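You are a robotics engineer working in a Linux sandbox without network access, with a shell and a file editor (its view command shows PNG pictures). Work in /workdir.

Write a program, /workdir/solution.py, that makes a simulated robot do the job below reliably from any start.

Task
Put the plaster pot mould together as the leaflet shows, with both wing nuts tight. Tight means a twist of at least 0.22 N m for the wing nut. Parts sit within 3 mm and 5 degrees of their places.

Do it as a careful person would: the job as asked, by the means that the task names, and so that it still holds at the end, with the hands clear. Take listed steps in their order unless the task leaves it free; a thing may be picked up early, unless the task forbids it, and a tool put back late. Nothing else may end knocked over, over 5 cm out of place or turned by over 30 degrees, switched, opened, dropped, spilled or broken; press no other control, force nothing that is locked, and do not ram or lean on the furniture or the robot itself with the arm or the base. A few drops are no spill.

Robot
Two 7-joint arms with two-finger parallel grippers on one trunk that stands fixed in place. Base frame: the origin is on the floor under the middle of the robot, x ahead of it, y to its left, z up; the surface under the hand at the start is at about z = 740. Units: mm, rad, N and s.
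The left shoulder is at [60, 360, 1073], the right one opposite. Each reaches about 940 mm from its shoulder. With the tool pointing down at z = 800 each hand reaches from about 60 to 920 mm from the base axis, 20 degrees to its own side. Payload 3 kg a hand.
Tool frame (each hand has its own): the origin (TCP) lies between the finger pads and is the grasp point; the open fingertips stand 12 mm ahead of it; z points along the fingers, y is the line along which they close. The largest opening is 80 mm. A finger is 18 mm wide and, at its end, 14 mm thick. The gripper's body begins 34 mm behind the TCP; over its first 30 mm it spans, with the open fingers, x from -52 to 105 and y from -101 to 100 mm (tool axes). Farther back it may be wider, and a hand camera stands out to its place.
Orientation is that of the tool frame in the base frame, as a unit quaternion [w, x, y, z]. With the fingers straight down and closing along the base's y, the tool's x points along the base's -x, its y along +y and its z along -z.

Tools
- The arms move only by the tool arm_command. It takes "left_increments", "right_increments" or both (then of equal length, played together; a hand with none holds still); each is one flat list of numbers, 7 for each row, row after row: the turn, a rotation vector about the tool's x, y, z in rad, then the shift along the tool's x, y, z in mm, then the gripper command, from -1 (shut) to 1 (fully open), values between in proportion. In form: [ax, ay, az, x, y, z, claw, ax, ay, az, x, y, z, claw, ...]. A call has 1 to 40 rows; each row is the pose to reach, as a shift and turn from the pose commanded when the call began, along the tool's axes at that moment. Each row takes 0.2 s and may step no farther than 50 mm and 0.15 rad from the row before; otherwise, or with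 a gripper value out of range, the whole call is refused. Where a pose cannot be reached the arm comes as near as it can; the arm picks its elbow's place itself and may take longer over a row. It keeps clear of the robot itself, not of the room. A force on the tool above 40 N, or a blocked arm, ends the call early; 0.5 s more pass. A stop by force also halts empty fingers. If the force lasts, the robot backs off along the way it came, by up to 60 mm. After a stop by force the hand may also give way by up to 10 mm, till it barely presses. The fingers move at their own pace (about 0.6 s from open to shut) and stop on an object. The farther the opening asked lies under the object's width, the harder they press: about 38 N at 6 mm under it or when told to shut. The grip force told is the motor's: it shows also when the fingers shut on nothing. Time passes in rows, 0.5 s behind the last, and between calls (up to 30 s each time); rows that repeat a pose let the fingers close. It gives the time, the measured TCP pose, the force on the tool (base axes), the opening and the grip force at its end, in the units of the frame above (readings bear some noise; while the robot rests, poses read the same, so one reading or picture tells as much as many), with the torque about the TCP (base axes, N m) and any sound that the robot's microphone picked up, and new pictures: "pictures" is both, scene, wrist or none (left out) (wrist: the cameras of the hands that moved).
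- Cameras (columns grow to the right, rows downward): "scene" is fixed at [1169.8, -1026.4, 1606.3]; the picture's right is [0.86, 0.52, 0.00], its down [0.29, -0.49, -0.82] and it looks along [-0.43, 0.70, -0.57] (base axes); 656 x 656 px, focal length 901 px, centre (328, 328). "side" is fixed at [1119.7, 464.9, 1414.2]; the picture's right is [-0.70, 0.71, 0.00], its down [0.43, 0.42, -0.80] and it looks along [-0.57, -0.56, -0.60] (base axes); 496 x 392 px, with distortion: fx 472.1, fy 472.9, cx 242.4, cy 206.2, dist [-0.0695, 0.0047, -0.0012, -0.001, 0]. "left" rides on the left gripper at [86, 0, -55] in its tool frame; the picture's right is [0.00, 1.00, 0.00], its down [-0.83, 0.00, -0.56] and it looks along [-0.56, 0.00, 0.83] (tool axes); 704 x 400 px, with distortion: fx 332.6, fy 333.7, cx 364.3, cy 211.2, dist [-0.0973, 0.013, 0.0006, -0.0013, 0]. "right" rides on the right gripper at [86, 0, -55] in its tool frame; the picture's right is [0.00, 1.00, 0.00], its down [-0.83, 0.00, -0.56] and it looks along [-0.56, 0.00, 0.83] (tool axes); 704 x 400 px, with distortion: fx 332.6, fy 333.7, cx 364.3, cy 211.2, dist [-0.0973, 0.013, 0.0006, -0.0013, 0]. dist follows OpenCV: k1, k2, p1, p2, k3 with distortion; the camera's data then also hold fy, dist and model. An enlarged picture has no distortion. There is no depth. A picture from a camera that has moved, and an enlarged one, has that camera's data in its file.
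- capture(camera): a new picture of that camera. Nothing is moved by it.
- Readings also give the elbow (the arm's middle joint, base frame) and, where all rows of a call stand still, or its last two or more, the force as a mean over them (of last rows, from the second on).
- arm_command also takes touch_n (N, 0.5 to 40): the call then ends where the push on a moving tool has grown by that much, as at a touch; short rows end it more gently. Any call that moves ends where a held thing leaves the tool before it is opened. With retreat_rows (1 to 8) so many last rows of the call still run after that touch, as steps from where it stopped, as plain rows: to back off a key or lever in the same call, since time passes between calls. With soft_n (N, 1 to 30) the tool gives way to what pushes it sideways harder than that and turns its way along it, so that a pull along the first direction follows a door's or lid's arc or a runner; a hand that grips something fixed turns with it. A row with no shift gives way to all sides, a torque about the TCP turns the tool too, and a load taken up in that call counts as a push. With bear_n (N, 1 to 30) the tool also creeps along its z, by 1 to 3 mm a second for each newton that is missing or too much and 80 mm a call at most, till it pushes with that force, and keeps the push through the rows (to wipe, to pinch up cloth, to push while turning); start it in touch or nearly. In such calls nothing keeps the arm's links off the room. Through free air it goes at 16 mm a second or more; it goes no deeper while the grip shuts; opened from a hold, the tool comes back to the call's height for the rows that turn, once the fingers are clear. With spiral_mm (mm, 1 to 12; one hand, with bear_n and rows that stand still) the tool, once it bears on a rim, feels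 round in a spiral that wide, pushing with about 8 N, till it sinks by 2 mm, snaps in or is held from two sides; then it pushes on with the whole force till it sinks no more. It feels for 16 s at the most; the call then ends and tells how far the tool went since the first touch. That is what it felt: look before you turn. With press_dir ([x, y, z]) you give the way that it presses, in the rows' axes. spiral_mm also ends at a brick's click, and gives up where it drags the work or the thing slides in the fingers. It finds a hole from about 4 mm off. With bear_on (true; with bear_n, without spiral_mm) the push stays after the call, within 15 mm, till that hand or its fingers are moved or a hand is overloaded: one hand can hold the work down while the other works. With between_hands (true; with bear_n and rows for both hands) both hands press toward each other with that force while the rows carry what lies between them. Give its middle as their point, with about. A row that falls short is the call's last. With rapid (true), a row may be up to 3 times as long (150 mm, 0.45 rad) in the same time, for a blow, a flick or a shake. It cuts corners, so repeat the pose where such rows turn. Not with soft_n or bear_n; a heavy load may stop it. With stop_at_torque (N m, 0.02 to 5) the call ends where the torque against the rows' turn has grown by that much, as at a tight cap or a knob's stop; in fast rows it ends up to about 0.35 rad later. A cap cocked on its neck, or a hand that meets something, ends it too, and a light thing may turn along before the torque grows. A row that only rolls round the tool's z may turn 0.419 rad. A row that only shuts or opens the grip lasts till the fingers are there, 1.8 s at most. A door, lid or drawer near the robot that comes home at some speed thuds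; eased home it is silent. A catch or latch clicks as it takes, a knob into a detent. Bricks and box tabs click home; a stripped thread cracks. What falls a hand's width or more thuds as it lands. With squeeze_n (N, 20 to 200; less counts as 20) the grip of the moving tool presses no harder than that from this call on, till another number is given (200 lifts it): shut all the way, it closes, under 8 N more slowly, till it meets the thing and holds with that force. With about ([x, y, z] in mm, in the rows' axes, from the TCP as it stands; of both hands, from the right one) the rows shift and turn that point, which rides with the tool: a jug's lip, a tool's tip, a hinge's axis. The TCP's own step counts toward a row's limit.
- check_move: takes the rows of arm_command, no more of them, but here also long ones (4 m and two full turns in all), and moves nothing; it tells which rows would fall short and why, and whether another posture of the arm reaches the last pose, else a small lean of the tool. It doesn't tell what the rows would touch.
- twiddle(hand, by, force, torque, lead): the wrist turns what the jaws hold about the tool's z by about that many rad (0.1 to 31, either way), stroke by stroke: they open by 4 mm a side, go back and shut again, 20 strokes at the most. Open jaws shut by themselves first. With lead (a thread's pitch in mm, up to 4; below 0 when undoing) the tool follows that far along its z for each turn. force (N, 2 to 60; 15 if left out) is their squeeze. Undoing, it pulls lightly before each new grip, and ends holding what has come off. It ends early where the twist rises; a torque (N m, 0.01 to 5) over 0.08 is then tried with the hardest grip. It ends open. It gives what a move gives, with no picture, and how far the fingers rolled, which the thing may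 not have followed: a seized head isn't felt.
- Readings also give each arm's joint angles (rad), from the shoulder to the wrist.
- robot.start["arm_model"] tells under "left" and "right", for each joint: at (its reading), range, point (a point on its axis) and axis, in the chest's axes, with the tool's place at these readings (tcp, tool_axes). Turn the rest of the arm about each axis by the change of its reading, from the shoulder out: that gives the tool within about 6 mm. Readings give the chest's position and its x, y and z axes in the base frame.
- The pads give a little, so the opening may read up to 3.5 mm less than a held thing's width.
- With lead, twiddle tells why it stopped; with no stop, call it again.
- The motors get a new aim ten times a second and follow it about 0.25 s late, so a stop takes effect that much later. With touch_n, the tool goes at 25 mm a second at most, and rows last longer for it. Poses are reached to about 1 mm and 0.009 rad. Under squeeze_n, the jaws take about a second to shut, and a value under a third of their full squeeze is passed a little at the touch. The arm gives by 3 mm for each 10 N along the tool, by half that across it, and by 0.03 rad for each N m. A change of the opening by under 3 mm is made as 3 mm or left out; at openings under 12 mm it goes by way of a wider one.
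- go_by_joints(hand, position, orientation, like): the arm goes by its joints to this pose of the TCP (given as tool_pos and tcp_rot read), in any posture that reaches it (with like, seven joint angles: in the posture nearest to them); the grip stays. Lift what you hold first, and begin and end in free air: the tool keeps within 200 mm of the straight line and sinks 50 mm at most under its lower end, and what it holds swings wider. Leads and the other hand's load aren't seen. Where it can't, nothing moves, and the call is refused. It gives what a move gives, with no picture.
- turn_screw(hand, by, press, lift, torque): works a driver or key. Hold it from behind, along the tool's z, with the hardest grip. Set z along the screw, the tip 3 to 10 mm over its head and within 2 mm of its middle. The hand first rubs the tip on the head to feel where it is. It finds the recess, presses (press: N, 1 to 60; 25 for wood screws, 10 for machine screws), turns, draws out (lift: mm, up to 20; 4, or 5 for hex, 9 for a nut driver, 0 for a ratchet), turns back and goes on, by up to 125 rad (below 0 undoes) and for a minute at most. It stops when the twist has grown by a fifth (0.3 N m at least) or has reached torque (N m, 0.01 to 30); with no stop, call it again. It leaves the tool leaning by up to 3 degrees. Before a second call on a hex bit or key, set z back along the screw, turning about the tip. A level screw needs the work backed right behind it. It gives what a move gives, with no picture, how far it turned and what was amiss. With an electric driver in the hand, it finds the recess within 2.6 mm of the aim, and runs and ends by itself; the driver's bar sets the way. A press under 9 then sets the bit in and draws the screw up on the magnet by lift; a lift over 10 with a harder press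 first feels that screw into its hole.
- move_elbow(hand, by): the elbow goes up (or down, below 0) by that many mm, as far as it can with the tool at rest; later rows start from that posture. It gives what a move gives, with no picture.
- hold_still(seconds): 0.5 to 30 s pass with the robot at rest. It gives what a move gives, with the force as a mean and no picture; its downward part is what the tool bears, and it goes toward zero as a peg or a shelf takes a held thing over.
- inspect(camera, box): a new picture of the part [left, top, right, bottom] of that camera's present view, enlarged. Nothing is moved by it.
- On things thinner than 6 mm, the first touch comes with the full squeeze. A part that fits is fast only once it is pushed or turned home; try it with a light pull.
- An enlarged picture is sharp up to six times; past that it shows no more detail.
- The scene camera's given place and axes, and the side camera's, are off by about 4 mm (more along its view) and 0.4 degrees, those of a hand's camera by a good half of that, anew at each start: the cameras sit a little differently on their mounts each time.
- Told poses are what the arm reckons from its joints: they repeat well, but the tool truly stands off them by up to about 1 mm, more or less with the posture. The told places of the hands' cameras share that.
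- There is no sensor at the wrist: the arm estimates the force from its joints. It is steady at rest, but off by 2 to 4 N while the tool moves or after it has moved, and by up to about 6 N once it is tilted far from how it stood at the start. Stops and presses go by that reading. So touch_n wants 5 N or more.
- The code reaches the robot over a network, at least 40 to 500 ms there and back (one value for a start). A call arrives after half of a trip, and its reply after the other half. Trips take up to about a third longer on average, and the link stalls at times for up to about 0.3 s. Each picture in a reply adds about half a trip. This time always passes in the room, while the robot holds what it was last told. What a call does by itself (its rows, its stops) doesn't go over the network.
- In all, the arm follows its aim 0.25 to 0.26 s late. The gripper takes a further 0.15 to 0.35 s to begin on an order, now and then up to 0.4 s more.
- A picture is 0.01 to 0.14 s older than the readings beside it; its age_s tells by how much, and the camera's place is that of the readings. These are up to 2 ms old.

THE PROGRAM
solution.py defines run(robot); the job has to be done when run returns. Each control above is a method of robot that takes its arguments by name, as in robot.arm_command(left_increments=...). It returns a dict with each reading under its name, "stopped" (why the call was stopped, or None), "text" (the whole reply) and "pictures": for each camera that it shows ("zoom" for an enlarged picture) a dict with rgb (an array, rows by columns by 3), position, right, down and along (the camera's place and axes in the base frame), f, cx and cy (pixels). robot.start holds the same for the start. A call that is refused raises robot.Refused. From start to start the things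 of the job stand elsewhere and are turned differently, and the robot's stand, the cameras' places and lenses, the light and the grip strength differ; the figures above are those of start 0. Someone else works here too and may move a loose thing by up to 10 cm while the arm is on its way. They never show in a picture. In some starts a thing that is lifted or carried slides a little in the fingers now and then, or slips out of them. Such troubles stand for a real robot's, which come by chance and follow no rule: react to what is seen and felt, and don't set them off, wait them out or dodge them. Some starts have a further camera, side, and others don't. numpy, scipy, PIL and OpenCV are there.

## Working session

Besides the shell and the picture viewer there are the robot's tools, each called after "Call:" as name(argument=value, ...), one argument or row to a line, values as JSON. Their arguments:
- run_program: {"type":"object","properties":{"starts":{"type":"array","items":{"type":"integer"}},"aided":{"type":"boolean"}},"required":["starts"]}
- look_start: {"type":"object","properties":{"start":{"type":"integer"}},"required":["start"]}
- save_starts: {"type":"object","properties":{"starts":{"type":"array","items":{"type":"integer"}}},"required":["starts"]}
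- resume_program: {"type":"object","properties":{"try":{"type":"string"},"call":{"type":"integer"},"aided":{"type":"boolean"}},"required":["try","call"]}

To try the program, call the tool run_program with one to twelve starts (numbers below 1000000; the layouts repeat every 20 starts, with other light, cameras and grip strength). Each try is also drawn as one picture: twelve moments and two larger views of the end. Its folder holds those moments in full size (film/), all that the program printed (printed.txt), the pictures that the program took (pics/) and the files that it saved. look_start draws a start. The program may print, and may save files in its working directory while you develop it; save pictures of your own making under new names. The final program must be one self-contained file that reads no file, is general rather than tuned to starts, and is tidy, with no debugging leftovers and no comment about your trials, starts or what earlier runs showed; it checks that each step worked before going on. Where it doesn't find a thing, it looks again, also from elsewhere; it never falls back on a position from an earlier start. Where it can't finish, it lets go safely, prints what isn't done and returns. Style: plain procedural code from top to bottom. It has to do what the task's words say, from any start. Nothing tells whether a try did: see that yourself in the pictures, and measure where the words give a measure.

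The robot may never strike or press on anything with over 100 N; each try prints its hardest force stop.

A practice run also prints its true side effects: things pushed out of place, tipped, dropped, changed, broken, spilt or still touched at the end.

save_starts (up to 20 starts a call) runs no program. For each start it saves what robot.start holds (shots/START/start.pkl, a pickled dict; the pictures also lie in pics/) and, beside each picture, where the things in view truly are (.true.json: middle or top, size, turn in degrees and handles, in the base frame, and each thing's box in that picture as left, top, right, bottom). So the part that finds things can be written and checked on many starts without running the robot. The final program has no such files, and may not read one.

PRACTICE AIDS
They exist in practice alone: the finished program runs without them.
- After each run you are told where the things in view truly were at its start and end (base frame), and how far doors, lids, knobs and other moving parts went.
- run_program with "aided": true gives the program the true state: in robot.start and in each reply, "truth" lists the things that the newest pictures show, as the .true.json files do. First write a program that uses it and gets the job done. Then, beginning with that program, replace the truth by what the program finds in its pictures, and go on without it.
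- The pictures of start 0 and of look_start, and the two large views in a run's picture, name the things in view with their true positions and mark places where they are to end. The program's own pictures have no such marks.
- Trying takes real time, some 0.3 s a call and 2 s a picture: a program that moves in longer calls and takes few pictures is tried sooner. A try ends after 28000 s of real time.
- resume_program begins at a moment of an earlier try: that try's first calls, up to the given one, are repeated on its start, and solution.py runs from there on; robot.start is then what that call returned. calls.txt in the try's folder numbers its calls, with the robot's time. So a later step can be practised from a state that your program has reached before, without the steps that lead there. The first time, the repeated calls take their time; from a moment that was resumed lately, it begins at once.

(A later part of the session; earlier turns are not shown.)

Call:
run_program(
  starts=[0,1,2,5,7,8,10,13],
)

```text
start 0: the program ran to its end; ended at 1031 s after 500 calls; force stops 8, the hardest at 120 N; side effects: none; picture: runs/024_start0/film.png
truly, at the start (base frame, mm): mould base middle [640.0, -78.0, 794.0], turned -5.0 degrees; plaster foot piece middle [593.0, -438.0, 763.0], turned -101.0 degrees; drain pin middle [487.0, -309.0, 764.0], turned 93.0 degrees; plaster side piece middle [476.0, -396.0, 774.0], turned 59.0 degrees; drain pin middle [549.0, -211.0, 746.0], turned 6.0 degrees; plaster side piece middle [760.0, 119.0, 754.0], turned 94.0 degrees; pouring plate middle [515.0, 160.0, 767.0], turned 90.0 degrees; wing nut middle [609.0, 124.0, 760.0], turned -103.0 degrees; wing nut middle [593.0, 232.0, 760.0], turned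 133.0 degrees; ware board middle [601.0, -340.0, 752.0], turned 95.0 degrees; ware board middle [590.0, 160.0, 750.0], turned 90.0 degrees; leaflet middle [344.0, -80.0, 873.0], turned 90.0 degrees; tea towel middle [617.0, 454.0, 758.0], its own corners [[624.0, 441.0, 741.0], [670.0, 546.0, 745.0], [661.0, 539.0, 754.0], [509.0, 378.0, 741.0]], 30% lying open
truly, at the end (base frame, mm): mould base middle [584.0, 70.0, 801.0], turned 69.0 degrees; plaster foot piece middle [584.0, 71.0, 780.0], turned -111.0 degrees; drain pin middle [576.0, 47.0, 790.0], turned -80.0 degrees; plaster side piece middle [570.0, 74.0, 815.0], turned 70.0 degrees; drain pin middle [593.0, 92.0, 792.0], turned 147.0 degrees; plaster side piece middle [598.0, 63.0, 814.0], turned -110.0 degrees; pouring plate middle [584.0, 67.0, 840.0], turned -110.0 degrees; wing nut middle [613.0, 141.0, 868.0], turned -102.0 degrees; wing nut middle [556.0, -8.0, 854.0], turned -56.0 degrees; tea towel middle [617.0, 454.0, 758.0], its own corners [[624.0, 441.0, 741.0], [670.0, 546.0, 745.0], [661.0, 539.0, 754.0], [509.0, 378.0, 741.0]], 30% lying open; ware board middle [601.0, -340.0, 752.0], turned 95.0 degrees; leaflet middle [421.0, 830.0, 873.0], turned 90.0 degrees
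truly, parts that move: pink mailer left inner wall turns from 90 (shut) to 0 (open) degrees: 0 at the start, 0 to 0 on the way, 0 at the end; pink mailer left lid wing turns from 90 (shut) to 0 (open) degrees: 0 at the start, 0 to 0 on the way, 0 at the end; pink mailer left wall top turns from 90 (shut) to 0 (open) degrees: 0 at the start, 0 to 0 on the way, 0 at the end; pink mailer left back ear turns from 90 (shut) to 0 (open) degrees: 0 at the start, 0 to 0 on the way, 0 at the end; pink mailer left outer wall turns from 90 (shut) to 0 (open) degrees: -0 at the start, -0 to -0 on the way, -0 at the end
Trying again: the side slipped out of the fingers.
Trying again: the plate slipped out of the fingers.
Trying again: the nut slipped out of the fingers.
Trying again: the nut isn't to be seen in the fingers.
Trying again: the nut isn't to be seen in the fingers.
Trying again: the right hand didn't get where it was sent.
Trying again: the right hand didn't get where it was sent.
Trying again: the right hand didn't get where it was sent.
Trying again: the right hand didn't get where it was sent.
Trying again: the right hand didn't get where it was sent.
Trying again: the right hand didn't get where it was sent.
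Trying again: the right hand didn't get where it was sent.
Stopped, because it went wrong too often. Not done: nut, tightening.
While clearing the hands: the right hand didn't get where it was sent.

start 1: the program ran to its end; ended at 598 s after 314 calls; force stops 10, the hardest at 106 N; side effects: caddy towel was pushed out of place; picture: runs/024_start1/film.png
truly, at the start (base frame, mm): mould base middle [630.0, 0.0, 794.0], turned 89.0 degrees; plaster foot piece middle [594.0, -240.0, 763.0], turned 89.0 degrees; drain pin middle [637.0, -361.0, 755.0], turned -99.0 degrees; plaster side piece middle [488.0, -269.0, 775.0], turned -100.0 degrees; drain pin middle [714.0, -332.0, 755.0], turned 25.0 degrees; plaster side piece middle [611.0, 288.0, 775.0], turned 98.0 degrees; pouring plate middle [531.0, 277.0, 767.0], turned 98.0 degrees; wing nut middle [674.0, 215.0, 760.0], turned -156.0 degrees; wing nut middle [667.0, 275.0, 760.0], turned -109.0 degrees; ware board middle [606.0, 288.0, 750.0], turned 98.0 degrees; leaflet middle [316.0, -41.0, 873.0], turned 91.0 degrees; ware board middle [589.0, -240.0, 752.0], turned 89.0 degrees; tea towel middle [617.0, 554.0, 758.0], its own corners [[624.0, 540.0, 741.0], [670.0, 646.0, 745.0], [662.0, 639.0, 754.0], [509.0, 478.0, 741.0]], 30% lying open
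truly, at the end (base frame, mm): mould base middle [614.0, 247.0, 794.0], turned 153.0 degrees; plaster foot piece middle [614.0, 247.0, 774.0], turned 153.0 degrees; drain pin middle [593.0, 258.0, 785.0], turned 120.0 degrees; plaster side piece middle [620.0, 260.0, 808.0], turned -27.0 degrees; drain pin middle [632.0, 240.0, 792.0], turned -171.0 degrees; plaster side piece middle [607.0, 235.0, 808.0], turned 153.0 degrees; pouring plate middle [614.0, 247.0, 834.0], turned 153.0 degrees; wing nut middle [686.0, 210.0, 858.0], turned -179.0 degrees; wing nut middle [543.0, 283.0, 851.0], turned -139.0 degrees; ware board middle [493.0, 463.0, 750.0], turned 101.0 degrees; tea towel middle [582.0, 616.0, 759.0], its own corners [[607.0, 607.0, 741.0], [672.0, 671.0, 747.0], [658.0, 682.0, 751.0], [441.0, 604.0, 741.0]], 29% lying open
truly, parts that move: pink mailer left inner wall turns from 90 (shut) to 0 (open) degrees: 0 at the start, 0 to 0 on the way, 0 at the end
Trying again: the nut is no longer where it was.
Trying again: the thread didn't take.
Trying again: the left hand didn't get where it was sent.
Trying again: the left hand didn't get where it was sent.
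Trying again: the left hand didn't get where it was sent.
Trying again: the left hand didn't get where it was sent.
Trying again: the left hand didn't get where it was sent.
Trying again: the left hand didn't get where it was sent.
Trying again: the left hand didn't get where it was sent.
Trying again: the left hand didn't get where it was sent.
Trying again: the left hand didn't get where it was sent.
Stopped, because it went wrong too often. Not done: nut, tightening.
While clearing the hands: the left hand didn't get where it was sent.

start 2: the program ran to its end; ended at 760 s after 347 calls; force stops 0; side effects: none; picture: runs/024_start2/film.png
truly, at the start (base frame, mm): mould base middle [631.0, 170.0, 794.0], turned 14.0 degrees; plaster foot piece middle [698.0, 391.0, 763.0], turned -88.0 degrees; drain pin middle [571.0, 296.0, 746.0], turned 80.0 degrees; plaster side piece middle [825.0, 478.0, 774.0], turned -115.0 degrees; drain pin middle [654.0, 472.0, 764.0], turned 62.0 degrees; plaster side piece middle [673.0, -47.0, 775.0], turned 53.0 degrees; pouring plate middle [774.0, -108.0, 767.0], turned -92.0 degrees; wing nut middle [620.0, -237.0, 748.0], turned 0.0 degrees; wing nut middle [554.0, -113.0, 748.0], turned 86.0 degrees; ware board middle [699.0, -105.0, 750.0], turned -92.0 degrees; tea towel middle [683.0, -404.0, 758.0], its own corners [[676.0, -390.0, 741.0], [630.0, -496.0, 745.0], [639.0, -489.0, 754.0], [791.0, -328.0, 741.0]], 30% lying open; ware board middle [703.0, 392.0, 752.0], turned -88.0 degrees
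truly, at the end (base frame, mm): mould base middle [631.0, 170.0, 794.0], turned 14.0 degrees; plaster foot piece middle [631.0, 170.0, 774.0], turned -166.0 degrees; drain pin middle [655.0, 176.0, 785.0], turned -88.0 degrees; plaster side piece middle [628.0, 184.0, 808.0], turned 14.0 degrees; drain pin middle [608.0, 164.0, 785.0], turned 166.0 degrees; plaster side piece middle [635.0, 156.0, 808.0], turned -166.0 degrees; pouring plate middle [631.0, 171.0, 834.0], turned -166.0 degrees; wing nut middle [620.0, -237.0, 748.0], turned 0.0 degrees; wing nut middle [563.0, -129.0, 748.0], turned 126.0 degrees; pink mailer left inner wall middle [460.0, -593.0, 741.0], turned to 0.0 degrees (shut 90.0, open 0.0); pink mailer left wall top middle [460.0, -628.0, 741.0], turned to 0.0 degrees (shut 90.0, open 0.0); pink mailer left outer wall middle [460.0, -664.0, 741.0], turned to -0.0 degrees (shut 90.0, open 0.0); pink mailer left back ear middle [545.0, -676.0, 741.0], turned to 0.0 degrees (shut 90.0, open 0.0); pink mailer left front ear middle [375.0, -676.0, 741.0], turned to -0.0 degrees (shut 90.0, open 0.0); tea towel middle [683.0, -404.0, 758.0], its own corners [[676.0, -390.0, 741.0], [630.0, -496.0, 745.0], [639.0, -489.0, 754.0], [791.0, -328.0, 741.0]], 30% lying open; pink mailer left lid wing middle [631.0, -684.0, 741.0], turned to 0.0 degrees (shut 90.0, open 0.0)
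truly, parts that move: pink mailer left inner wall turns from 90 (shut) to 0 (open) degrees: 0 at the start, 0 to 0 on the way, 0 at the end; pink mailer left wall top turns from 90 (shut) to 0 (open) degrees: 0 at the start, 0 to 0 on the way, 0 at the end; pink mailer left outer wall turns from 90 (shut) to 0 (open) degrees: -0 at the start, -0 to -0 on the way, -0 at the end; pink mailer left front ear turns from 90 (shut) to 0 (open) degrees: -0 at the start, -0 to -0 on the way, -0 at the end; pink mailer left lid wing turns from 90 (shut) to 0 (open) degrees: 0 at the start, 0 to 0 on the way, 0 at the end; pink mailer left back ear turns from 90 (shut) to 0 (open) degrees: 0 at the start, 0 to 0 on the way, 0 at the end
Trying again: the plate isn't to be seen in the fingers.
Setting down by touch: the plate isn't to be seen in the fingers.
Trying again: the fingers missed the nut.
Trying again: the fingers missed the nut.
Trying again: there is no way to grip the nut.
Trying again: there is no way to grip the nut.
Trying again: there is no way to grip the nut.
Trying again: there is no way to grip the nut.
Trying again: there is no way to grip the nut.
Trying again: there is no way to grip the nut.
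Trying again: there is no way to grip the nut.
Trying again: there is no way to grip the nut.
Stopped, because it went wrong too often. Not done: nut, nut, tightening.

start 5: the program ran to its end; ended at 961 s after 492 calls; force stops 0; side effects: none; picture: runs/024_start5/film.png
truly, at the start (base frame, mm): mould base middle [650.0, 60.0, 794.0], turned -37.0 degrees; plaster foot piece middle [655.0, 300.0, 763.0], turned -90.0 degrees; drain pin middle [541.0, 337.0, 764.0], turned -172.0 degrees; plaster side piece middle [757.0, 290.0, 775.0], turned -100.0 degrees; drain pin middle [608.0, 390.0, 764.0], turned 58.0 degrees; plaster side piece middle [552.0, -301.0, 775.0], turned -117.0 degrees; pouring plate middle [734.0, -203.0, 767.0], turned -91.0 degrees; wing nut middle [653.0, -188.0, 760.0], turned -105.0 degrees; wing nut middle [708.0, -345.0, 751.0], turned 145.0 degrees; ware board middle [660.0, 300.0, 752.0], turned -90.0 degrees; ware board middle [659.0, -201.0, 750.0], turned -91.0 degrees
truly, at the end (base frame, mm): mould base middle [651.0, 69.0, 794.0], turned -40.0 degrees; plaster foot piece middle [651.0, 69.0, 774.0], turned -41.0 degrees; drain pin middle [669.0, 54.0, 785.0], turned -89.0 degrees; plaster side piece middle [642.0, 58.0, 808.0], turned 139.0 degrees; drain pin middle [633.0, 85.0, 785.0], turned 14.0 degrees; plaster side piece middle [661.0, 81.0, 808.0], turned -41.0 degrees; pouring plate middle [652.0, 69.0, 834.0], turned -41.0 degrees; wing nut middle [590.0, 121.0, 851.0], turned 45.0 degrees; wing nut middle [712.0, 17.0, 851.0], turned -33.0 degrees; tea towel middle [633.0, -504.0, 758.0], its own corners [[626.0, -491.0, 741.0], [580.0, -596.0, 745.0], [589.0, -589.0,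 754.0], [741.0, -428.0, 741.0]], 30% lying open; pink mailer left inner wall middle [410.0, -693.0, 741.0], turned to 0.0 degrees (shut 90.0, open 0.0); pink mailer left wall top middle [410.0, -728.0, 741.0], turned to 0.0 degrees (shut 90.0, open 0.0); ware board middle [660.0, 300.0, 752.0], turned -90.0 degrees; pink mailer left outer wall middle [410.0, -764.0, 741.0], turned to -0.0 degrees (shut 90.0, open 0.0); pink mailer left back ear middle [495.0, -776.0, 741.0], turned to 0.0 degrees (shut 90.0, open 0.0)
truly, parts that move: pink mailer left inner wall turns from 90 (shut) to 0 (open) degrees: 0 at the start, 0 to 0 on the way, 0 at the end; pink mailer left wall top turns from 90 (shut) to 0 (open) degrees: 0 at the start, 0 to 0 on the way, 0 at the end; pink mailer left outer wall turns from 90 (shut) to 0 (open) degrees: -0 at the start, -0 to -0 on the way, -0 at the end; pink mailer left back ear turns from 90 (shut) to 0 (open) degrees: 0 at the start, 0 to 0 on the way, 0 at the end
Trying again: the pin slipped out of the fingers.
Trying again: the nut slipped out of the fingers.
Trying again: a wing nut isn't to be seen on its stud.
The mould is put together and both wing nuts are tight.

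start 7: the program ran to its end; ended at 796 s after 446 calls; force stops 0; side effects: none; picture: runs/024_start7/film.png
truly, at the start (base frame, mm): mould base middle [668.0, 85.0, 794.0], turned -21.0 degrees; plaster foot piece middle [705.0, 356.0, 763.0], turned -87.0 degrees; drain pin middle [622.0, 413.0, 764.0], turned -29.0 degrees; plaster side piece middle [785.0, 360.0, 775.0], turned 93.0 degrees; drain pin middle [791.0, 457.0, 764.0], turned -145.0 degrees; plaster side piece middle [679.0, -115.0, 775.0], turned -46.0 degrees; pouring plate middle [785.0, -160.0, 767.0], turned -90.0 degrees; wing nut middle [638.0, -268.0, 760.0], turned 136.0 degrees; wing nut middle [559.0, -150.0, 747.0], turned 71.0 degrees; ware board middle [710.0, -160.0, 750.0], turned -90.0 degrees
truly, at the end (base frame, mm): mould base middle [660.0, 86.0, 794.0], turned -19.0 degrees; plaster foot piece middle [660.0, 86.0, 774.0], turned -19.0 degrees; drain pin middle [637.0, 94.0, 785.0], turned 38.0 degrees; plaster side piece middle [655.0, 73.0, 808.0], turned 161.0 degrees; drain pin middle [683.0, 78.0, 785.0], turned 92.0 degrees; plaster side piece middle [665.0, 100.0, 808.0], turned -19.0 degrees; pouring plate middle [660.0, 86.0, 834.0], turned -19.0 degrees; wing nut middle [584.0, 112.0, 858.0], turned -44.0 degrees; wing nut middle [559.0, -150.0, 747.0], turned 71.0 degrees; pink mailer left inner wall middle [460.0, -643.0, 741.0], turned to 0.0 degrees (shut 90.0, open 0.0); pink mailer left wall top middle [460.0, -678.0, 741.0], turned to 0.0 degrees (shut 90.0, open 0.0); tea towel middle [683.0, -454.0, 758.0], its own corners [[676.0, -440.0, 741.0], [630.0, -546.0, 745.0], [639.0, -539.0, 754.0], [792.0, -378.0, 741.0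]], 30% lying open; pink mailer left outer wall middle [460.0, -714.0, 741.0], turned to -0.0 degrees (shut 90.0, open 0.0); pink mailer left back ear middle [545.0, -726.0, 741.0], turned to 0.0 degrees (shut 90.0, open 0.0); pink mailer left front ear middle [375.0, -726.0, 741.0], turned to -0.0 degrees (shut 90.0, open 0.0); ware board middle [710.0, 356.0, 752.0], turned -87.0 degrees
truly, parts that move: pink mailer left inner wall turns from 90 (shut) to 0 (open) degrees: 0 at the start, 0 to 0 on the way, 0 at the end; pink mailer left outer wall turns from 90 (shut) to 0 (open) degrees: -0 at the start, -0 to -0 on the way, -0 at the end; pink mailer left back ear turns from 90 (shut) to 0 (open) degrees: 0 at the start, 0 to 0 on the way, 0 at the end; pink mailer left front ear turns from 90 (shut) to 0 (open) degrees: -0 at the start, -0 to -0 on the way, -0 at the end; pink mailer left lid wing turns from 90 (shut) to 0 (open) degrees: 0 at the start, 0 to 0 on the way, 0 at the end; pink mailer left wall top turns from 90 (shut) to 0 (open) degrees: 0 at the start, 0 to 0 on the way, 0 at the end; pink mailer tuck flap turns from 90 (shut) to 0 (open) degrees: -0 at the start, -0 to -0 on the way, -0 at the end; pink mailer lid turns from 90 (shut) to 0 (open) degrees: -0 at the start, -0 to -0 on the way, -0 at the end
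Trying again: the pin isn't to be seen in the fingers.
Trying again: the pin isn't to be seen in the fingers.
Trying again: the pin isn't to be seen in the fingers.
Trying again: the pin isn't to be seen in the fingers.
Trying again: the nut isn't to be seen in the fingers.
Trying again: the nut slipped out of the fingers.
Stopped, because the nut is nowhere to be seen. Not done: nut, nut, tightening.

start 8: the program ran to its end; ended at 641 s after 354 calls; force stops 0; side effects: none; picture: runs/024_start8/film.png
truly, at the start (base frame, mm): mould base middle [741.0, 43.0, 794.0], turned -161.0 degrees; plaster foot piece middle [748.0, 308.0, 763.0], turned -88.0 degrees; drain pin middle [640.0, 236.0, 764.0], turned -131.0 degrees; plaster side piece middle [828.0, 311.0, 775.0], turned 92.0 degrees; drain pin middle [627.0, 336.0, 755.0], turned 165.0 degrees; plaster side piece middle [706.0, -145.0, 775.0], turned 86.0 degrees; pouring plate middle [823.0, -215.0, 767.0], turned -94.0 degrees; wing nut middle [648.0, -133.0, 760.0], turned -17.0 degrees; wing nut middle [654.0, -301.0, 760.0], turned -111.0 degrees; ware board middle [749.0, -210.0, 750.0], turned -94.0 degrees; tea towel middle [733.0, -504.0, 758.0], its own corners [[726.0, -490.0, 741.0], [680.0, -596.0, 745.0], [689.0, -589.0, 754.0], [842.0, -428.0, 741.0]], 30% lying open; ware board middle [753.0, 308.0, 752.0], turned -88.0 degrees
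truly, at the end (base frame, mm): mould base middle [708.0, 26.0, 794.0], turned -158.0 degrees; plaster foot piece middle [708.0, 26.0, 774.0], turned 22.0 degrees; drain pin middle [730.0, 35.0, 785.0], turned -122.0 degrees; plaster side piece middle [713.0, 13.0, 808.0], turned -158.0 degrees; drain pin middle [683.0, 21.0, 792.0], turned -56.0 degrees; plaster side piece middle [703.0, 40.0, 808.0], turned 22.0 degrees; pouring plate middle [708.0, 26.0, 834.0], turned -158.0 degrees; wing nut middle [648.0, -133.0, 760.0], turned -17.0 degrees; wing nut middle [634.0, -4.0, 855.0], turned -161.0 degrees; pink mailer left inner wall middle [510.0, -693.0, 741.0], turned to 0.0 degrees (shut 90.0, open 0.0); pink mailer left wall top middle [510.0, -728.0, 741.0], turned to 0.0 degrees (shut 90.0, open 0.0); tea towel middle [733.0, -504.0, 758.0], its own corners [[726.0, -490.0, 741.0], [680.0, -596.0, 745.0], [689.0, -589.0, 754.0], [842.0, -428.0, 741.0]], 30% lying open; pink mailer left outer wall middle [510.0, -764.0, 741.0], turned to -0.0 degrees (shut 90.0, open 0.0); pink mailer left front ear middle [425.0, -776.0, 741.0], turned to -0.0 degrees (shut 90.0, open 0.0)
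truly, parts that move: pink mailer left inner wall turns from 90 (shut) to 0 (open) degrees: 0 at the start, 0 to 0 on the way, 0 at the end; pink mailer left wall top turns from 90 (shut) to 0 (open) degrees: 0 at the start, 0 to 0 on the way, 0 at the end; pink mailer left outer wall turns from 90 (shut) to 0 (open) degrees: -0 at the start, -0 to -0 on the way, -0 at the end; pink mailer left front ear turns from 90 (shut) to 0 (open) degrees: -0 at the start, -0 to -0 on the way, -0 at the end; pink mailer left lid wing turns from 90 (shut) to 0 (open) degrees: 0 at the start, 0 to 0 on the way, 0 at the end; pink mailer left back ear turns from 90 (shut) to 0 (open) degrees: 0 at the start, 0 to 0 on the way, 0 at the end
Trying again: the nut is no longer where it was.
Trying again: the fingers missed the wing nut.
Trying again: a wing nut isn't to be seen on its stud.
Stopped, because the nut is nowhere to be seen. Not done: nut, nut, tightening.

start 10: the program ran to its end; ended at 904 s after 454 calls; force stops 1, the hardest at 67 N; side effects: none; picture: runs/024_start10/film.png
truly, at the start (base frame, mm): mould base middle [707.0, 32.0, 794.0], turned -5.0 degrees; plaster foot piece middle [835.0, 356.0, 761.0], turned -101.0 degrees; drain pin middle [735.0, 396.0, 755.0], turned 166.0 degrees; plaster side piece middle [796.0, 187.0, 775.0], turned -82.0 degrees; drain pin middle [690.0, 373.0, 764.0], turned -51.0 degrees; plaster side piece middle [701.0, -224.0, 775.0], turned -88.0 degrees; pouring plate middle [781.0, -222.0, 767.0], turned -88.0 degrees; wing nut middle [624.0, -217.0, 760.0], turned 4.0 degrees; wing nut middle [665.0, -307.0, 760.0], turned 98.0 degrees; ware board middle [703.0, 291.0, 752.0], turned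 -93.0 degrees; ware board middle [706.0, -224.0, 750.0], turned -88.0 degrees
truly, at the end (base frame, mm): mould base middle [498.0, -6.0, 794.0], turned -90.0 degrees; plaster foot piece middle [499.0, -6.0, 774.0], turned -90.0 degrees; drain pin middle [499.0, 19.0, 785.0], turned 22.0 degrees; plaster side piece middle [513.0, -6.0, 808.0], turned -90.0 degrees; drain pin middle [499.0, -30.0, 785.0], turned -145.0 degrees; plaster side piece middle [483.0, -6.0, 808.0], turned 90.0 degrees; pouring plate middle [498.0, -6.0, 834.0], turned 90.0 degrees; wing nut middle [499.0, 74.0, 852.0], turned -78.0 degrees; wing nut middle [498.0, -86.0, 858.0], turned 38.0 degrees; tea towel middle [683.0, -504.0, 758.0], its own corners [[676.0, -491.0, 741.0], [630.0, -596.0, 745.0], [639.0, -589.0, 754.0], [791.0, -428.0, 741.0]], 30% lying open; pink mailer left inner wall middle [460.0, -693.0, 741.0], turned to 0.0 degrees (shut 90.0, open 0.0); pink mailer left wall top middle [460.0, -728.0, 741.0], turned to 0.0 degrees (shut 90.0, open 0.0); pink mailer left outer wall middle [460.0, -764.0, 741.0], turned to -0.0 degrees (shut 90.0, open 0.0); pink mailer left back ear middle [545.0, -776.0, 741.0], turned to 0.0 degrees (shut 90.0, open 0.0)
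truly, parts that move: pink mailer left inner wall turns from 90 (shut) to 0 (open) degrees: 0 at the start, 0 to 0 on the way, 0 at the end; pink mailer left wall top turns from 90 (shut) to 0 (open) degrees: 0 at the start, 0 to 0 on the way, 0 at the end; pink mailer left outer wall turns from 90 (shut) to 0 (open) degrees: -0 at the start, -0 to -0 on the way, -0 at the end; pink mailer left back ear turns from 90 (shut) to 0 (open) degrees: 0 at the start, 0 to 0 on the way, 0 at the end
Trying again: the fingers missed the foot.
Trying again: the plate slipped out of the fingers.
Trying again: the nut slipped out of the fingers.
Trying again: the nut doesn't go into its place.
Trying again: the nut slipped out of the fingers.
Stopped, because the nut is nowhere to be seen. Not done: nut, tightening.

start 13: the program ran to its end; ended at 944 s after 413 calls; force stops 0; side effects: none; picture: runs/024_start13/film.png
truly, at the start (base frame, mm): mould base middle [600.0, -9.0, 794.0], turned -15.0 degrees; plaster foot piece middle [536.0, -168.0, 763.0], turned -177.0 degrees; drain pin middle [676.0, -172.0, 764.0], turned -122.0 degrees; plaster side piece middle [489.0, -288.0, 775.0], turned 44.0 degrees; drain pin middle [567.0, -304.0, 764.0], turned -146.0 degrees; plaster side piece middle [606.0, 379.0, 774.0], turned 107.0 degrees; pouring plate middle [515.0, 260.0, 767.0], turned 90.0 degrees; wing nut middle [457.0, 327.0, 754.0], turned 96.0 degrees; wing nut middle [646.0, 250.0, 760.0], turned 16.0 degrees; leaflet middle [342.0, 53.0, 873.0], turned 93.0 degrees; ware board middle [590.0, 260.0, 750.0], turned 90.0 degrees; ware board middle [590.0, -250.0, 752.0], turned 90.0 degrees
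truly, at the end (base frame, mm): mould base middle [605.0, -12.0, 794.0], turned -14.0 degrees; plaster foot piece middle [605.0, -12.0, 774.0], turned -14.0 degrees; drain pin middle [628.0, -18.0, 785.0], turned -65.0 degrees; plaster side piece middle [609.0, 2.0, 808.0], turned -14.0 degrees; drain pin middle [582.0, -6.0, 785.0], turned -127.0 degrees; plaster side piece middle [602.0, -26.0, 808.0], turned 166.0 degrees; pouring plate middle [605.0, -12.0, 834.0], turned 166.0 degrees; wing nut middle [457.0, 327.0, 754.0], turned 96.0 degrees; wing nut middle [527.0, 7.0, 852.0], turned -174.0 degrees; tea towel middle [617.0, 554.0, 758.0], its own corners [[624.0, 540.0, 741.0], [670.0, 646.0, 745.0], [662.0, 639.0, 754.0], [509.0, 478.0, 741.0]], 30% lying open; ware board middle [590.0, 260.0, 750.0], turned 90.0 degrees; ware board middle [590.0, -250.0, 752.0], turned 90.0 degrees
truly, parts that move: pink mailer left inner wall turns from 90 (shut) to 0 (open) degrees: 0 at the start, 0 to 0 on the way, 0 at the end; pink mailer left wall top turns from 90 (shut) to 0 (open) degrees: 0 at the start, 0 to 0 on the way, 0 at the end
Trying again: the side slipped out of the fingers.
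Stopped, because the nut is nowhere to be seen. Not done: nut, tightening.
```

```bash
cd /workdir
L(){ grep -v "survey\|calibrate" runs/024_start$1/log.txt | sed 's/ all \[.*//' | cut -c1-${2:-170}; }; L 1 | awk '/close plate/{f=1} f' | head -80
```

```text
82 t314 close plate [531.28 277.81 760.77] yaw 97.9 lean 0.1 merit 1.72 shown 0.79
83 t314 plan l w58 g[ 0. 0. 14.] pitch 0>0 roll -0.5>-0.2 FINAL [630. 0. 827.] lean 0
84 t319 refit plate [531.31 277.68 760.37] yaw 97.9 lean 0.1 q 0.82 by [ 0.03 -0.13 -1.68]
85 t327 gripped p [531.3 277.7 776.8] F [ 0.3 -0.2 1. ] Tz -0.02 gap 57.8 short 0.51 width 58
86 t331 refit plate [570.4 0.74 872.09] yaw 88.9 lean 0.4 q 0.83 by [ 0.08 -0.09 -0.49]
87 t331 mould base [629.49 0.08 739.68] yaw 89.1 lean 0.1 q 0.72 by [-0.3 -0.54 0.83]
88 t336 refit plate [629.61 -0.38 857.67] yaw 88.9 lean 0.4 q 0.82 by [-0.02 -0.04 -0.02]
89 t336 mould base [630.49 0.84 739.58] yaw 89.2 lean 0.0 q 0.72 by [ 0.99 0.76 -0.11]
90 t341 touch p [630.4 1. 843.5] F [0.5 1.2 5.1] Tz 0.13 gap 57.8 off [ 0.06 0.05 -1.01]
91 t351 refit plate [630.45 0.92 827.06] yaw 89.3 lean 0.2 q 0.84 by [-0.05 0.05 0.49]
92 t351 mould base [629.91 0.83 739.66] yaw 89.1 lean 0.2 q 0.59 by [-0.57 -0.01 0.09]
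93 t351 sits plate [630.45 0.92 827.06] yaw 89.3 lean 0.2 off [ 0.16 -0.22 -0.6 ] share 0.3
94 t351 checkpoint screw_on calls 197
95 t360 close nut [666.91 275.3 748.26] yaw -109.1 lean 0.2 merit 1.14 shown 0.54
96 t360 plan l w19 g[ 0. 0. 15.] pitch 0>-0 roll -1.0>-1.4 FINAL [632. 81. 847.] lean 0
97 t365 refit nut [666.91 275.3 748.63] yaw -109.1 lean 0.2 q 0.02 by [ 0.16 -0.19 0.01]
>>> Trying again: the nut is no longer where it was.
98 t365 checkpoint screw_on calls 205
99 t374 close base [629.77 1. 740.01] yaw 89.2 lean 0.5 merit inf shown 0.62
100 t382 close nut [641.19 259.25 777.01] yaw -156.6 lean 119.2 merit 0.07 shown 0.02
101 t392 candidate nut [649.94 348.18 748.62] yaw -104.4 lean 1.1 merit 1.36
102 t403 close nut [649.81 347.64 747.87] yaw -104.5 lean 0.1 merit 1.17 shown 0.6
103 t403 plan l w19 g[ 0. 0. 15.] pitch -0>-0 roll -1.0>-1.4 FINAL [632. 81. 848.] lean 0
104 t408 refit nut [649.81 348.52 748.46] yaw -105.2 lean 0.2 q 0.66 by [ 0.01 0.88 -0.08]
105 t415 gripped p [649.2 348.3 762.7] F [0.7 1.4 1.9] Tz 0.06 gap 17.2 short 0.74 width 19.0
106 t422 refit nut [632.97 81.95 883.16] yaw 58.6 lean 0.4 q 0.64 by [ 0.83 0.55 -0.51]
107 t422 mould base [630.37 1.01 739.12] yaw 89.2 lean 0.1 q 0.8 by [ 0.6 0.01 -0.89]
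108 t426 refit nut [631.88 80.81 855.12] yaw 59.0 lean 0.4 q 0.61 by [ 0.04 0.06 -0.04]
109 t426 mould base [630.21 0.93 739.04] yaw 89.0 lean 0.0 q 0.78 by [-0.17 -0.08 -0.08]
110 t430 touch p [631.2 81. 861.3] F [ 0.1 -0.6 3.6] Tz 0.02 gap 17.2 off [-0.4 0.53 0.03]
111 t435 thread nut [630.78 81.33 846.13] yaw 149.5 lean 1.1 p [631.5 81.1 860.9] F [-0.3 0.6 4.4] Tz 0.00 gap 16.9 sank 0.39 angle 4.7 s None
112 t435 refit nut [631.42 80.98 845.56] yaw 154.2 lean 0.5 q 0.63 by [ 0.65 -0.35 -0.57]
113 t443 stroke p [630.6 81.2 859.4] F [-1.2 3.7 1. ] Tz 0.07 gap 17.2 turned 3.15 high 5.95 s None
114 t443 mould base [630.27 1.18 738.67] yaw 89.5 lean 0.1 q 0.83 by [ 0.07 0.25 -0.37]
115 t443 nut nut [631.19 80.95 844.84] yaw -26.3 lean 0.2 q 0.64 high 6.1 off [ 0.05 -0.13] lag -0.01
116 t452 stroke p [631.3 81.6 858.7] F [-3.2 0.2 2.9] Tz 0.07 gap 17.2 turned 3.15 high 5.47 s None
117 t452 mould base [630.9 1.17 738.53] yaw 89.0 lean 0.1 q 0.82 by [ 0.62 -0.01 -0.14]
118 t452 nut nut [632.53 80.98 844.04] yaw 153.9 lean 0.4 q 0.62 high 5.47 off [ 0.05 -0.12] lag 0.02
119 t460 stroke p [632.4 81.3 857.8] F [-1.5 2.6 1.5] Tz 0.12 gap 17.2 turned 3.15 high 4.84 s None
120 t467 stroke p [632. 80.9 858.1] F [-2.4 2.2 1.8] Tz 0.02 gap 16.9 turned 3.15 high 4.22 s None
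121 t474 stroke p [633.1 81.3 858.2] F [-4.4 1.4 1.6] Tz 0.18 gap 16.9 turned 3.15 high 3.59 s None
122 t474 mould base [632.01 1.17 738.7 ] yaw 88.4 lean 0.1 q 0.83 by [ 1.11 -0. 0.17]
123 t474 nut nut [634.24 80.7 842.35] yaw -26.6 lean 0.3 q 0.65 high 3.59 off [-0.11 -0.35] lag 0.03
124 t482 stroke p [634.6 81.1 856.8] F [-1.7 3. 1.5] Tz 0.08 gap 17.1 turned 3.14 high 2.97 s None
125 t490 stroke p [634.2 80.5 856.9] F [-0.6 2.9 1.3] Tz 0.05 gap 16.9 turned 3.15 high 2.34 s None
126 t497 stroke p [634.1 81. 856. ] F [-2.5 1.7 1.5] Tz -0.07 gap 16.9 turned 3.14 high 1.71 s None
127 t497 mould base [632.64 1.11 738.82] yaw 88.2 lean 0.1 q 0.86 by [ 0.63 -0.05 0.11]
128 t497 nut nut [635.12 80.48 840.63] yaw 153.2 lean 0.4 q 0.67 high 1.8 off [-0.24 -0.57] lag 0.02
129 t504 stroke p [635.5 81.8 854.9] F [-1. 0.9 2.1] Tz 0.12 gap 17.1 turned 3.15 high 1.17 s None
130 t511 stroke p [635.8 80.5 855. ] F [-2.4 2.6 3.3] Tz 0.06 gap 16.9 turned 3.14 high 0.55 s None
131 t511 mould base [633.09 0.99 738.58] yaw 87.8 lean 0.1 q 0.86 by [ 0.45 -0.13 -0.24]
132 t511 nut nut [636.16 80.33 839.14] yaw 154.8 lean 0.5 q 0.66 high 0.51 off [-0.23 -0.52] lag 0.04
133 t515 checkpoint screw_on calls 270
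134 t523 close nut [673.94 215.75 748.12] yaw -155.8 lean 0.4 merit 1.18 shown 0.65
135 t523 plan l w19 g[ 0. 0. 15.] pitch 0>0 roll 1.4>-0.2 FINAL [630. -79. 846.] lean 0
136 t528 refit nut [673.68 215.81 748.63] yaw -156.3 lean 0.2 q 0.66 by [-0.27 0.06 -0.11]
137 t533 gripped p [673.7 216.6 763.4] F [ 1.6 -0.2 3.4] Tz 0.01 gap 16.9 short 0.76 width 19.0
138 t538 refit nut [628.93 -77.57 880.65] yaw -136.6 lean 1.0 q 0.68 by [-0.5 0.76 -0.48]
139 t538 mould base [633.21 1.2 739.09] yaw 87.6 lean 0.2 q 0.78 by [0.12 0.21 0.51]
140 t540 refit nut [630.49 -78.77 854.19] yaw -137.3 lean 0.3 q 0.65 by [ 0.06 0.06 -0.06]
141 t540 mould base [633.6 1.48 738.95] yaw 87.5 lean 0.2 q 0.75 by [ 0.39 0.28 -0.14]
142 t544 touch p [630.6 -78.8 862.1] F [-1.7 2.9 8.4] Tz 0.15 gap 16.8 off [ 0.17 -0.29 0.52]
143 t550 thread nut [629.2 -79.51 846.19] yaw -44.7 lean 1.1 p [629.2 -79.1 861.5] F [-3.5 -0.1 2.2] Tz -0.01 gap 16.6 sank 0.6 angle 4.66 s None
144 t550 refit nut [630.94 -81.26 846.29] yaw -45.7 lean 4.6 q 0.35 by [ 1.75 -1.75 0.1 ]
>>> Trying again: the thread didn't take.
145 t552 elbow p [630.3 -78.2 874. ] F [ 1. 2.1 -7.6] Tz -0.07 gap 16.6 drop 26.32 q [ 0.14 0.89 0.68 1.45 -0.61 1.02 -2.96]
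146 t554 raised p [630.2 -78.5 874.4] F [ 0. 1.6 -7.6] Tz 0.04 gap 16.5 q [ 0.41 0.77 0.31 1.47 -0.26 0.93 -3.14] s None
147 t562 travel p [681.8 216.4 860.9] F [ 0.3 -0.3 -4.1] Tz 0.20 gap 16.3 goal [675.72 217.65 788.98] stopped stopped in row 40 (left hand): the force on the tool passed 
>>> Trying again: the left hand didn't get where it was sent.
148 t566 travel p [683.6 215. 853.9] F [-0.6 2. -0.7] Tz -0.02 gap 16.6 goal [675.72 217.65 788.98] stopped stopped in row 4 (left hand): the force on the tool passed its
>>> Trying again: the left hand didn't get where it was sent.
149 t569 travel p [683.8 215.3 853.9] F [-0.5 -0.2 0. ] Tz 0.08 gap 16.6 goal [675.72 217.65 788.98] stopped stopped in row 4 (left hand): the force on the tool passed it
>>> Trying again: the left hand didn't get where it was sent.
150 t572 travel p [687. 215.4 853.8] F [-2.5 1.4 -1.8] Tz 0.00 gap 16.6 goal [675.72 217.65 788.98] stopped stopped in row 4 (left hand): the force on the tool passed its
>>> Trying again: the left hand didn't get where it was sent.
151 t576 travel p [689.5 214.9 853.8] F [ 2.8 -0.1 -2.4] Tz -0.03 gap 16.6 goal [675.72 217.65 788.98] stopped stopped in row 4 (left hand): the force on the tool passed 
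>>> Trying again: the left hand didn't get where it was sent.
152 t579 travel p [687.5 214.6 853.8] F [-0.5 1.3 -3.3] Tz -0.01 gap 16.5 goal [675.72 217.65 788.98] stopped stopped in row 4 (left hand): the force on the tool passed i
>>> Trying again: the left hand didn't get where it was sent.
153 t582 travel p [688.6 214.7 853.5] F [ 2.2 0.6 -2.6] Tz 0.10 gap 16.6 goal [675.72 217.65 788.98] stopped stopped in row 4 (left hand): the force on the tool passed it
```

```bash
cd /workdir; L(){ grep -v "survey\|calibrate" runs/024_start$1/log.txt | sed 's/ all \[.*//' | cut -c1-${2:-160}; }; L 8 | grep -v "mould base\|checkpoint" | sed -n '1,4p;11,200p' | head -100
```

```text
15 t77 close base [741.24 43.75 739.8 ] yaw 19.2 lean 0.1 merit inf shown 0.79
16 t90 stud p [665.5 18.2 833.7] F [ 0.8 -0.2 0.7] Tz -0.03 gap 7.6 pull 42
17 t105 close base [701.66 30.73 739.12] yaw 20.0 lean 0.1 merit inf shown 0.64
19 t112 close foot [749. 307.92 748.35] yaw 92.1 lean 0.1 merit 1.77 shown 0.84
28 t154 refit foot [701.46 30.6 759.51] yaw -160.1 lean 0.1 q 0.86 by [0.12 0.33 0.47]
30 t154 sits foot [701.46 30.6 759.51] yaw -160.1 lean 0.1 off [ 0.02 0.12 -0.04] share 0.06
32 t163 close pin [627.59 335.73 739.53] yaw 42.4 lean 0.5 merit 1.48 shown 0.47
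33 t163 plan l w12 g[ 0. 0. 27.] pitch 1>-0 roll 0.1>1.4 FINAL [679. 23. 770.] lean 0
34 t166 refit pin [627.19 336.16 739.85] yaw 138.6 lean 0.6 q 0.49 by [-0.4 0.43 -0.17]
35 t172 gripped p [627.8 335.7 767.2] F [0.8 1. 0.7] Tz -0.11 gap 10.8 short 0.5 width 12
36 t177 refit pin [681.37 22.58 853.34] yaw -175.2 lean 1.2 q 0.51 by [ 1.39 0.28 -1.11]
38 t181 refit pin [678.7 23.08 787.11] yaw -175.2 lean 1.0 q 0.62 by [ 0.22 0.04 -0.33]
40 t185 touch p [678.1 22.6 797.1] F [-0.4 1.1 3.3] Tz -0.06 gap 10.8 off [ 0.56 0.22 -1.3 ]
41 t194 refit pin [678.09 22.94 769.17] yaw -175.5 lean 0.8 q 0.57 by [-1.15 0.17 0.86]
43 t194 sits pin [678.09 22.94 769.17] yaw -175.5 lean 0.8 off [ 0.36 -0.22 -0.52] share 0.31
45 t202 close pin [640.34 235.86 748.05] yaw 56.1 lean 0.5 merit 1.53 shown 0.42
46 t202 plan l w12 g[ 1. 0. 27.] pitch 7>7 roll -1.7>-1.5 FINAL [724. 39. 769.] lean 0
47 t207 refit pin [640.92 236.18 749.33] yaw -156.2 lean 0.5 q 0.42 by [ 0.58 0.32 -0.04]
48 t212 gripped p [640.2 235.8 777.2] F [ 0. -0.8 0.2] Tz -0.06 gap 10.8 short 0.66 width 12
49 t216 refit pin [722.27 39.29 853.86] yaw -160.2 lean 0.3 q 0.47 by [-0.82 -0.12 -1.17]
51 t218 refit pin [723.64 39.55 787.43] yaw -160.1 lean 0.4 q 0.42 by [-0.08 -0.04 -0.03]
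53 t222 touch p [723.1 38.4 798.1] F [1. 1.7 3.4] Tz -0.07 gap 10.8 off [-0.36 -1.02 -0.41]
54 t232 refit pin [723.49 38.78 769.64] yaw -159.9 lean 0.4 q 0.48 by [0.4 0.64 0.61]
56 t232 sits pin [723.49 38.78 769.64] yaw -159.9 lean 0.4 off [-0.03 0.17 -0.49] share 0.24
58 t243 close side [ 721.43 -146.26 748.22] yaw 86.1 lean 0.1 merit 1.91 shown 0.8
59 t250 plan r w29 g[-1. 14. 38.] pitch -8>-7 roll -0.4>1.0 FINAL [701. 31. 782.] lean 0
60 t254 refit side [ 720.97 -146.13 749.72] yaw 86.1 lean 0.3 q 0.64 by [-0.46 0.13 -0.89]
61 t260 gripped p [ 706.9 -146.1 788.5] F [ 1.5 -0.4 0. ] Tz 0.10 gap 28.8 short 0.6 width 29.0
62 t265 refit side [699.28 34.57 855.74] yaw 20.2 lean 0.3 q 0.81 by [ 0.61 -0.1 -1.32]
64 t269 refit side [699.52 34.6 796.23] yaw 20.3 lean 0.3 q 0.8 by [ 0.02 0.03 -0.01]
66 t273 touch p [694.8 45. 821.3] F [ 0.7 -0.3 4.7] Tz 0.01 gap 28.8 off [ 0.71 0.3 -0.39]
67 t282 refit side [700.67 31.62 781.39] yaw 20.3 lean 0.1 q 0.85 by [-0.71 -0.25 0.11]
69 t282 sits side [700.67 31.62 781.39] yaw 20.3 lean 0.1 off [-0.23 0.46 -0.2 ] share 0.23
71 t295 close side [843.19 311.81 748.72] yaw 92.1 lean 0.2 merit 1.88 shown 0.82
72 t295 plan l w14 g[24. 22. 44.] pitch 0>0 roll -0.7>1.7 FINAL [701. 31. 782.] lean 0
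73 t298 refit side [843.02 311.95 748.6 ] yaw 92.2 lean 0.1 q 0.84 by [-0.17 0.14 -0.51]
74 t303 gripped p [820.8 335.2 793.8] F [ 2.4 -0.9 1.2] Tz 0.06 gap 13.3 short 0.54 width 14.5
75 t309 refit side [702.73 28.28 857.31] yaw -159.9 lean 1.1 q 0.77 by [ 0.07 0.59 -0.67]
77 t311 refit side [702.36 26.78 795.13] yaw -159.9 lean 0.5 q 0.83 by [-0.08 -0.04 0.02]
79 t316 touch p [686.3 1.4 826.4] F [1.2 0.7 2.9] Tz -0.04 gap 13.3 off [ 0.54 -0.11 -0.43]
80 t330 refit side [701.47 30.93 781.51] yaw -159.8 lean 0.2 q 0.83 by [0.05 0.12 0.65]
82 t330 sits side [701.47 30.93 781.51] yaw -159.8 lean 0.2 off [-0.05 0.15 0.02] share 0.07
84 t342 close plate [ 823.54 -214.92 760.1 ] yaw -94.4 lean 0.1 merit 1.74 shown 0.9
85 t342 plan r w58 g[15. 0. 14.] pitch 0>0 roll -0.5>1.0 FINAL [701. 31. 827.] lean 0
86 t349 refit plate [ 823.35 -215.1 760.87] yaw -94.4 lean 0.1 q 0.84 by [-0.19 -0.17 -0.94]
87 t354 gripped p [ 822.1 -229.9 775.9] F [ 1.8 -0.4 2.8] Tz 0.07 gap 57.6 short 1.06 width 58
88 t358 refit plate [723.07 -25.14 873. ] yaw -159.6 lean 0.1 q 0.86 by [ 0.37 0.24 -0.59]
90 t361 refit plate [700.84 32.56 858.16] yaw -160.0 lean 0.2 q 0.87 by [0.01 0.02 0. ]
92 t368 touch p [686.8 26.8 843. ] F [ 0. -1.1 7.2] Tz 0.12 gap 57.6 off [ 0.38 0.05 -0.5 ]
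93 t378 refit plate [701.06 32.04 827.37] yaw -159.6 lean 0.0 q 0.89 by [-0.12 -0.07 -0.04]
95 t378 sits plate [701.06 32.04 827.37] yaw -159.6 lean 0.0 off [-0.04 -0.29 -0.28] share 0.18
97 t385 close nut [ 654.66 -300.17 747.84] yaw -110.9 lean 0.2 merit 1.1 shown 0.59
98 t385 plan r w19 g[ 0. 0. 15.] pitch 0>-0 roll -0.3>1.3 FINAL [626. 4. 847.] lean 0
99 t390 refit nut [ 654.66 -300.17 748.08] yaw -110.9 lean 0.2 q 0.02 by [ 0.06 -0.21 -0.01]
>>> Trying again: the nut is no longer where it was.
101 t398 close base [701.12 31.48 739.71] yaw 20.0 lean 0.1 merit inf shown 0.77
102 t406 close nut [ 630.67 -310.45 753.49] yaw 144.7 lean 97.2 merit 0.38 shown 0.09
103 t417 candidate nut [ 703.62 -270.93 748.26] yaw -121.8 lean 1.3 merit 1.54
104 t426 close nut [ 703.65 -271.29 748.2 ] yaw -121.9 lean 0.2 merit 1.13 shown 0.64
105 t426 plan r w19 g[ 0. 0. 15.] pitch 0>-0 roll -0.1>1.3 FINAL [626. 4. 847.] lean 0
106 t432 refit nut [ 703.41 -271.22 748.41] yaw -121.2 lean 0.2 q 0.68 by [-0.24 0.07 0.03]
107 t439 gripped p [ 703.8 -271. 763. ] F [ 0.3 -0.4 0.6] Tz 0.04 gap 17.3 short 0.51 width 19.0
108 t445 refit nut [623.6 4.53 881.69] yaw 19.8 lean 0.9 q 0.67 by [-0.39 0. 0.07]
110 t449 refit nut [626.08 5.06 855.21] yaw 19.6 lean 0.3 q 0.64 by [0.2 0.12 0.13]
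112 t454 touch p [624.6 3.7 862. ] F [2.5 0.1 1.7] Tz 0.04 gap 16.9 off [-0.67 -0.45 0.78]
113 t459 thread nut [625.96 3.61 847.51] yaw 113.2 lean 2.1 p [625.7 3.6 861.9] F [3.1 1.3 4.8] Tz 0.06 gap 16.6 sank 0.1 angle 4.66 s None
114 t459 refit nut [625.4 4.82 846.25] yaw 117.8 lean 0.6 q 0.6 by [-0.56 1.21 -1.26]
115 t468 stroke p [625.8 2.9 859.2] F [ 3.3 -0.8 1.9] Tz 0.08 gap 17.3 turned 3.14 high 6.28 s None
117 t468 nut nut [625.16 4.09 845.48] yaw -62.4 lean 0.1 q 0.63 high 6.18 off [0.22 0.15] lag -0.0
118 t475 stroke p [625.9 2.3 858.8] F [ 1.2 -5.8 5.6] Tz 0.07 gap 17.3 turned 3.15 high 5.55 s None
120 t475 nut nut [624.73 4.42 844.93] yaw 117.0 lean 0.1 q 0.64 high 5.57 off [0.32 0.16] lag -0.0
121 t482 stroke p [621.1 6.8 856.8] F [-4.1 -2.6 1.9] Tz 0.08 gap 17.6 turned 3.14 high 4.94 s None
122 t490 stroke p [627.1 4.9 858.8] F [3.8 1.6 0.4] Tz 0.00 gap 15.8 turned 3.15 high 4.32 s None
123 t494 regrip p [622.6 4.6 859.6] F [-2.7 0.2 1.3] Tz -0.03 gap 27.0
>>> Trying again: the fingers missed the wing nut.
125 t507 close base [708.23 26.59 739.85] yaw 22.3 lean 0.0 merit inf shown 0.71
127 t509 nut nut [634.04 -3.19 843.28] yaw 143.8 lean 0.1 q 0.37 high 4.02 off [0.31 0.05] lag 0.44
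>>> Trying again: a wing nut isn't to be seen on its stud.
129 t518 close base [708.47 26.81 739.53] yaw 22.3 lean 0.1 merit inf shown 0.76
130 t525 close nut [634.21 -3.29 843.73] yaw -162.0 lean 2.2 merit 0.48 shown 0.37
131 t536 candidate nut [645.54 186.19 758.77] yaw 157.8 lean 95.4 merit 0.65
132 t536 candidate nut [710.47 189.88 767.97] yaw 11.5 lean 118.6 merit 0.63
133 t536 candidate nut [716.53 201.64 749.48] yaw -21.3 lean 97.2 merit 0.6
134 t536 candidate nut [713.3 192.92 739.63] yaw 0.1 lean 2.5 merit 0.57
135 t536 candidate nut [777.24 -92.89 750.8 ] yaw 177.4 lean 3.1 merit 0.56
136 t536 candidate nut [688.7 201.99 749.61] yaw -20.4 lean 98.4 merit 0.56
137 t536 candidate nut [665.51 193.97 739.68] yaw 8.7 lean 1.0 merit 0.55
138 t536 candidate nut [705.09 191.76 745.88] yaw 19.9 lean 40.9 merit 0.55
139 t574 candidate nut [ 753.51 -390.91 761.28] yaw 13.1 lean 93.3 merit 0.69
140 t574 candidate nut [ 660.61 -545.87 768.22] yaw 107.8 lean 120.6 merit 0.68
141 t574 candidate nut [ 655.16 -554.56 780.68] yaw -112.3 lean 118.1 merit 0.67
142 t574 candidate nut [ 646.45 -491.85 754.08] yaw 106.7 lean 1.4 merit 0.66
143 t574 candidate nut [ 784.36 -387.85 763.79] yaw -0.4 lean 94.8 merit 0.64
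144 t574 candidate nut [363.19 -5.87 768.21] yaw -75.4 lean 121.1 merit 0.62
145 t574 candidate nut [ 727.97 -396.1 764.32] yaw 10.2 lean 101.0 merit 0.61
146 t574 candidate nut [349.8 19.24 749.39] yaw 73.3 lean 96.3 merit 0.6
147 t614 candidate nut [ 698.25 -411.58 768.4 ] yaw -152.9 lean 120.1 merit 0.76
148 t626 close nut [ 715.08 -415.65 775.46] yaw 36.7 lean 87.7 merit 0.39 shown 0.07
149 t626 candidate nut [ 650.97 -467.54 785.13] yaw 89.6 lean 120.7 merit 0.74
150 t635 close nut [ 652.84 -494.82 784.16] yaw 89.5 lean 101.4 merit 0.46 shown 0.15
```

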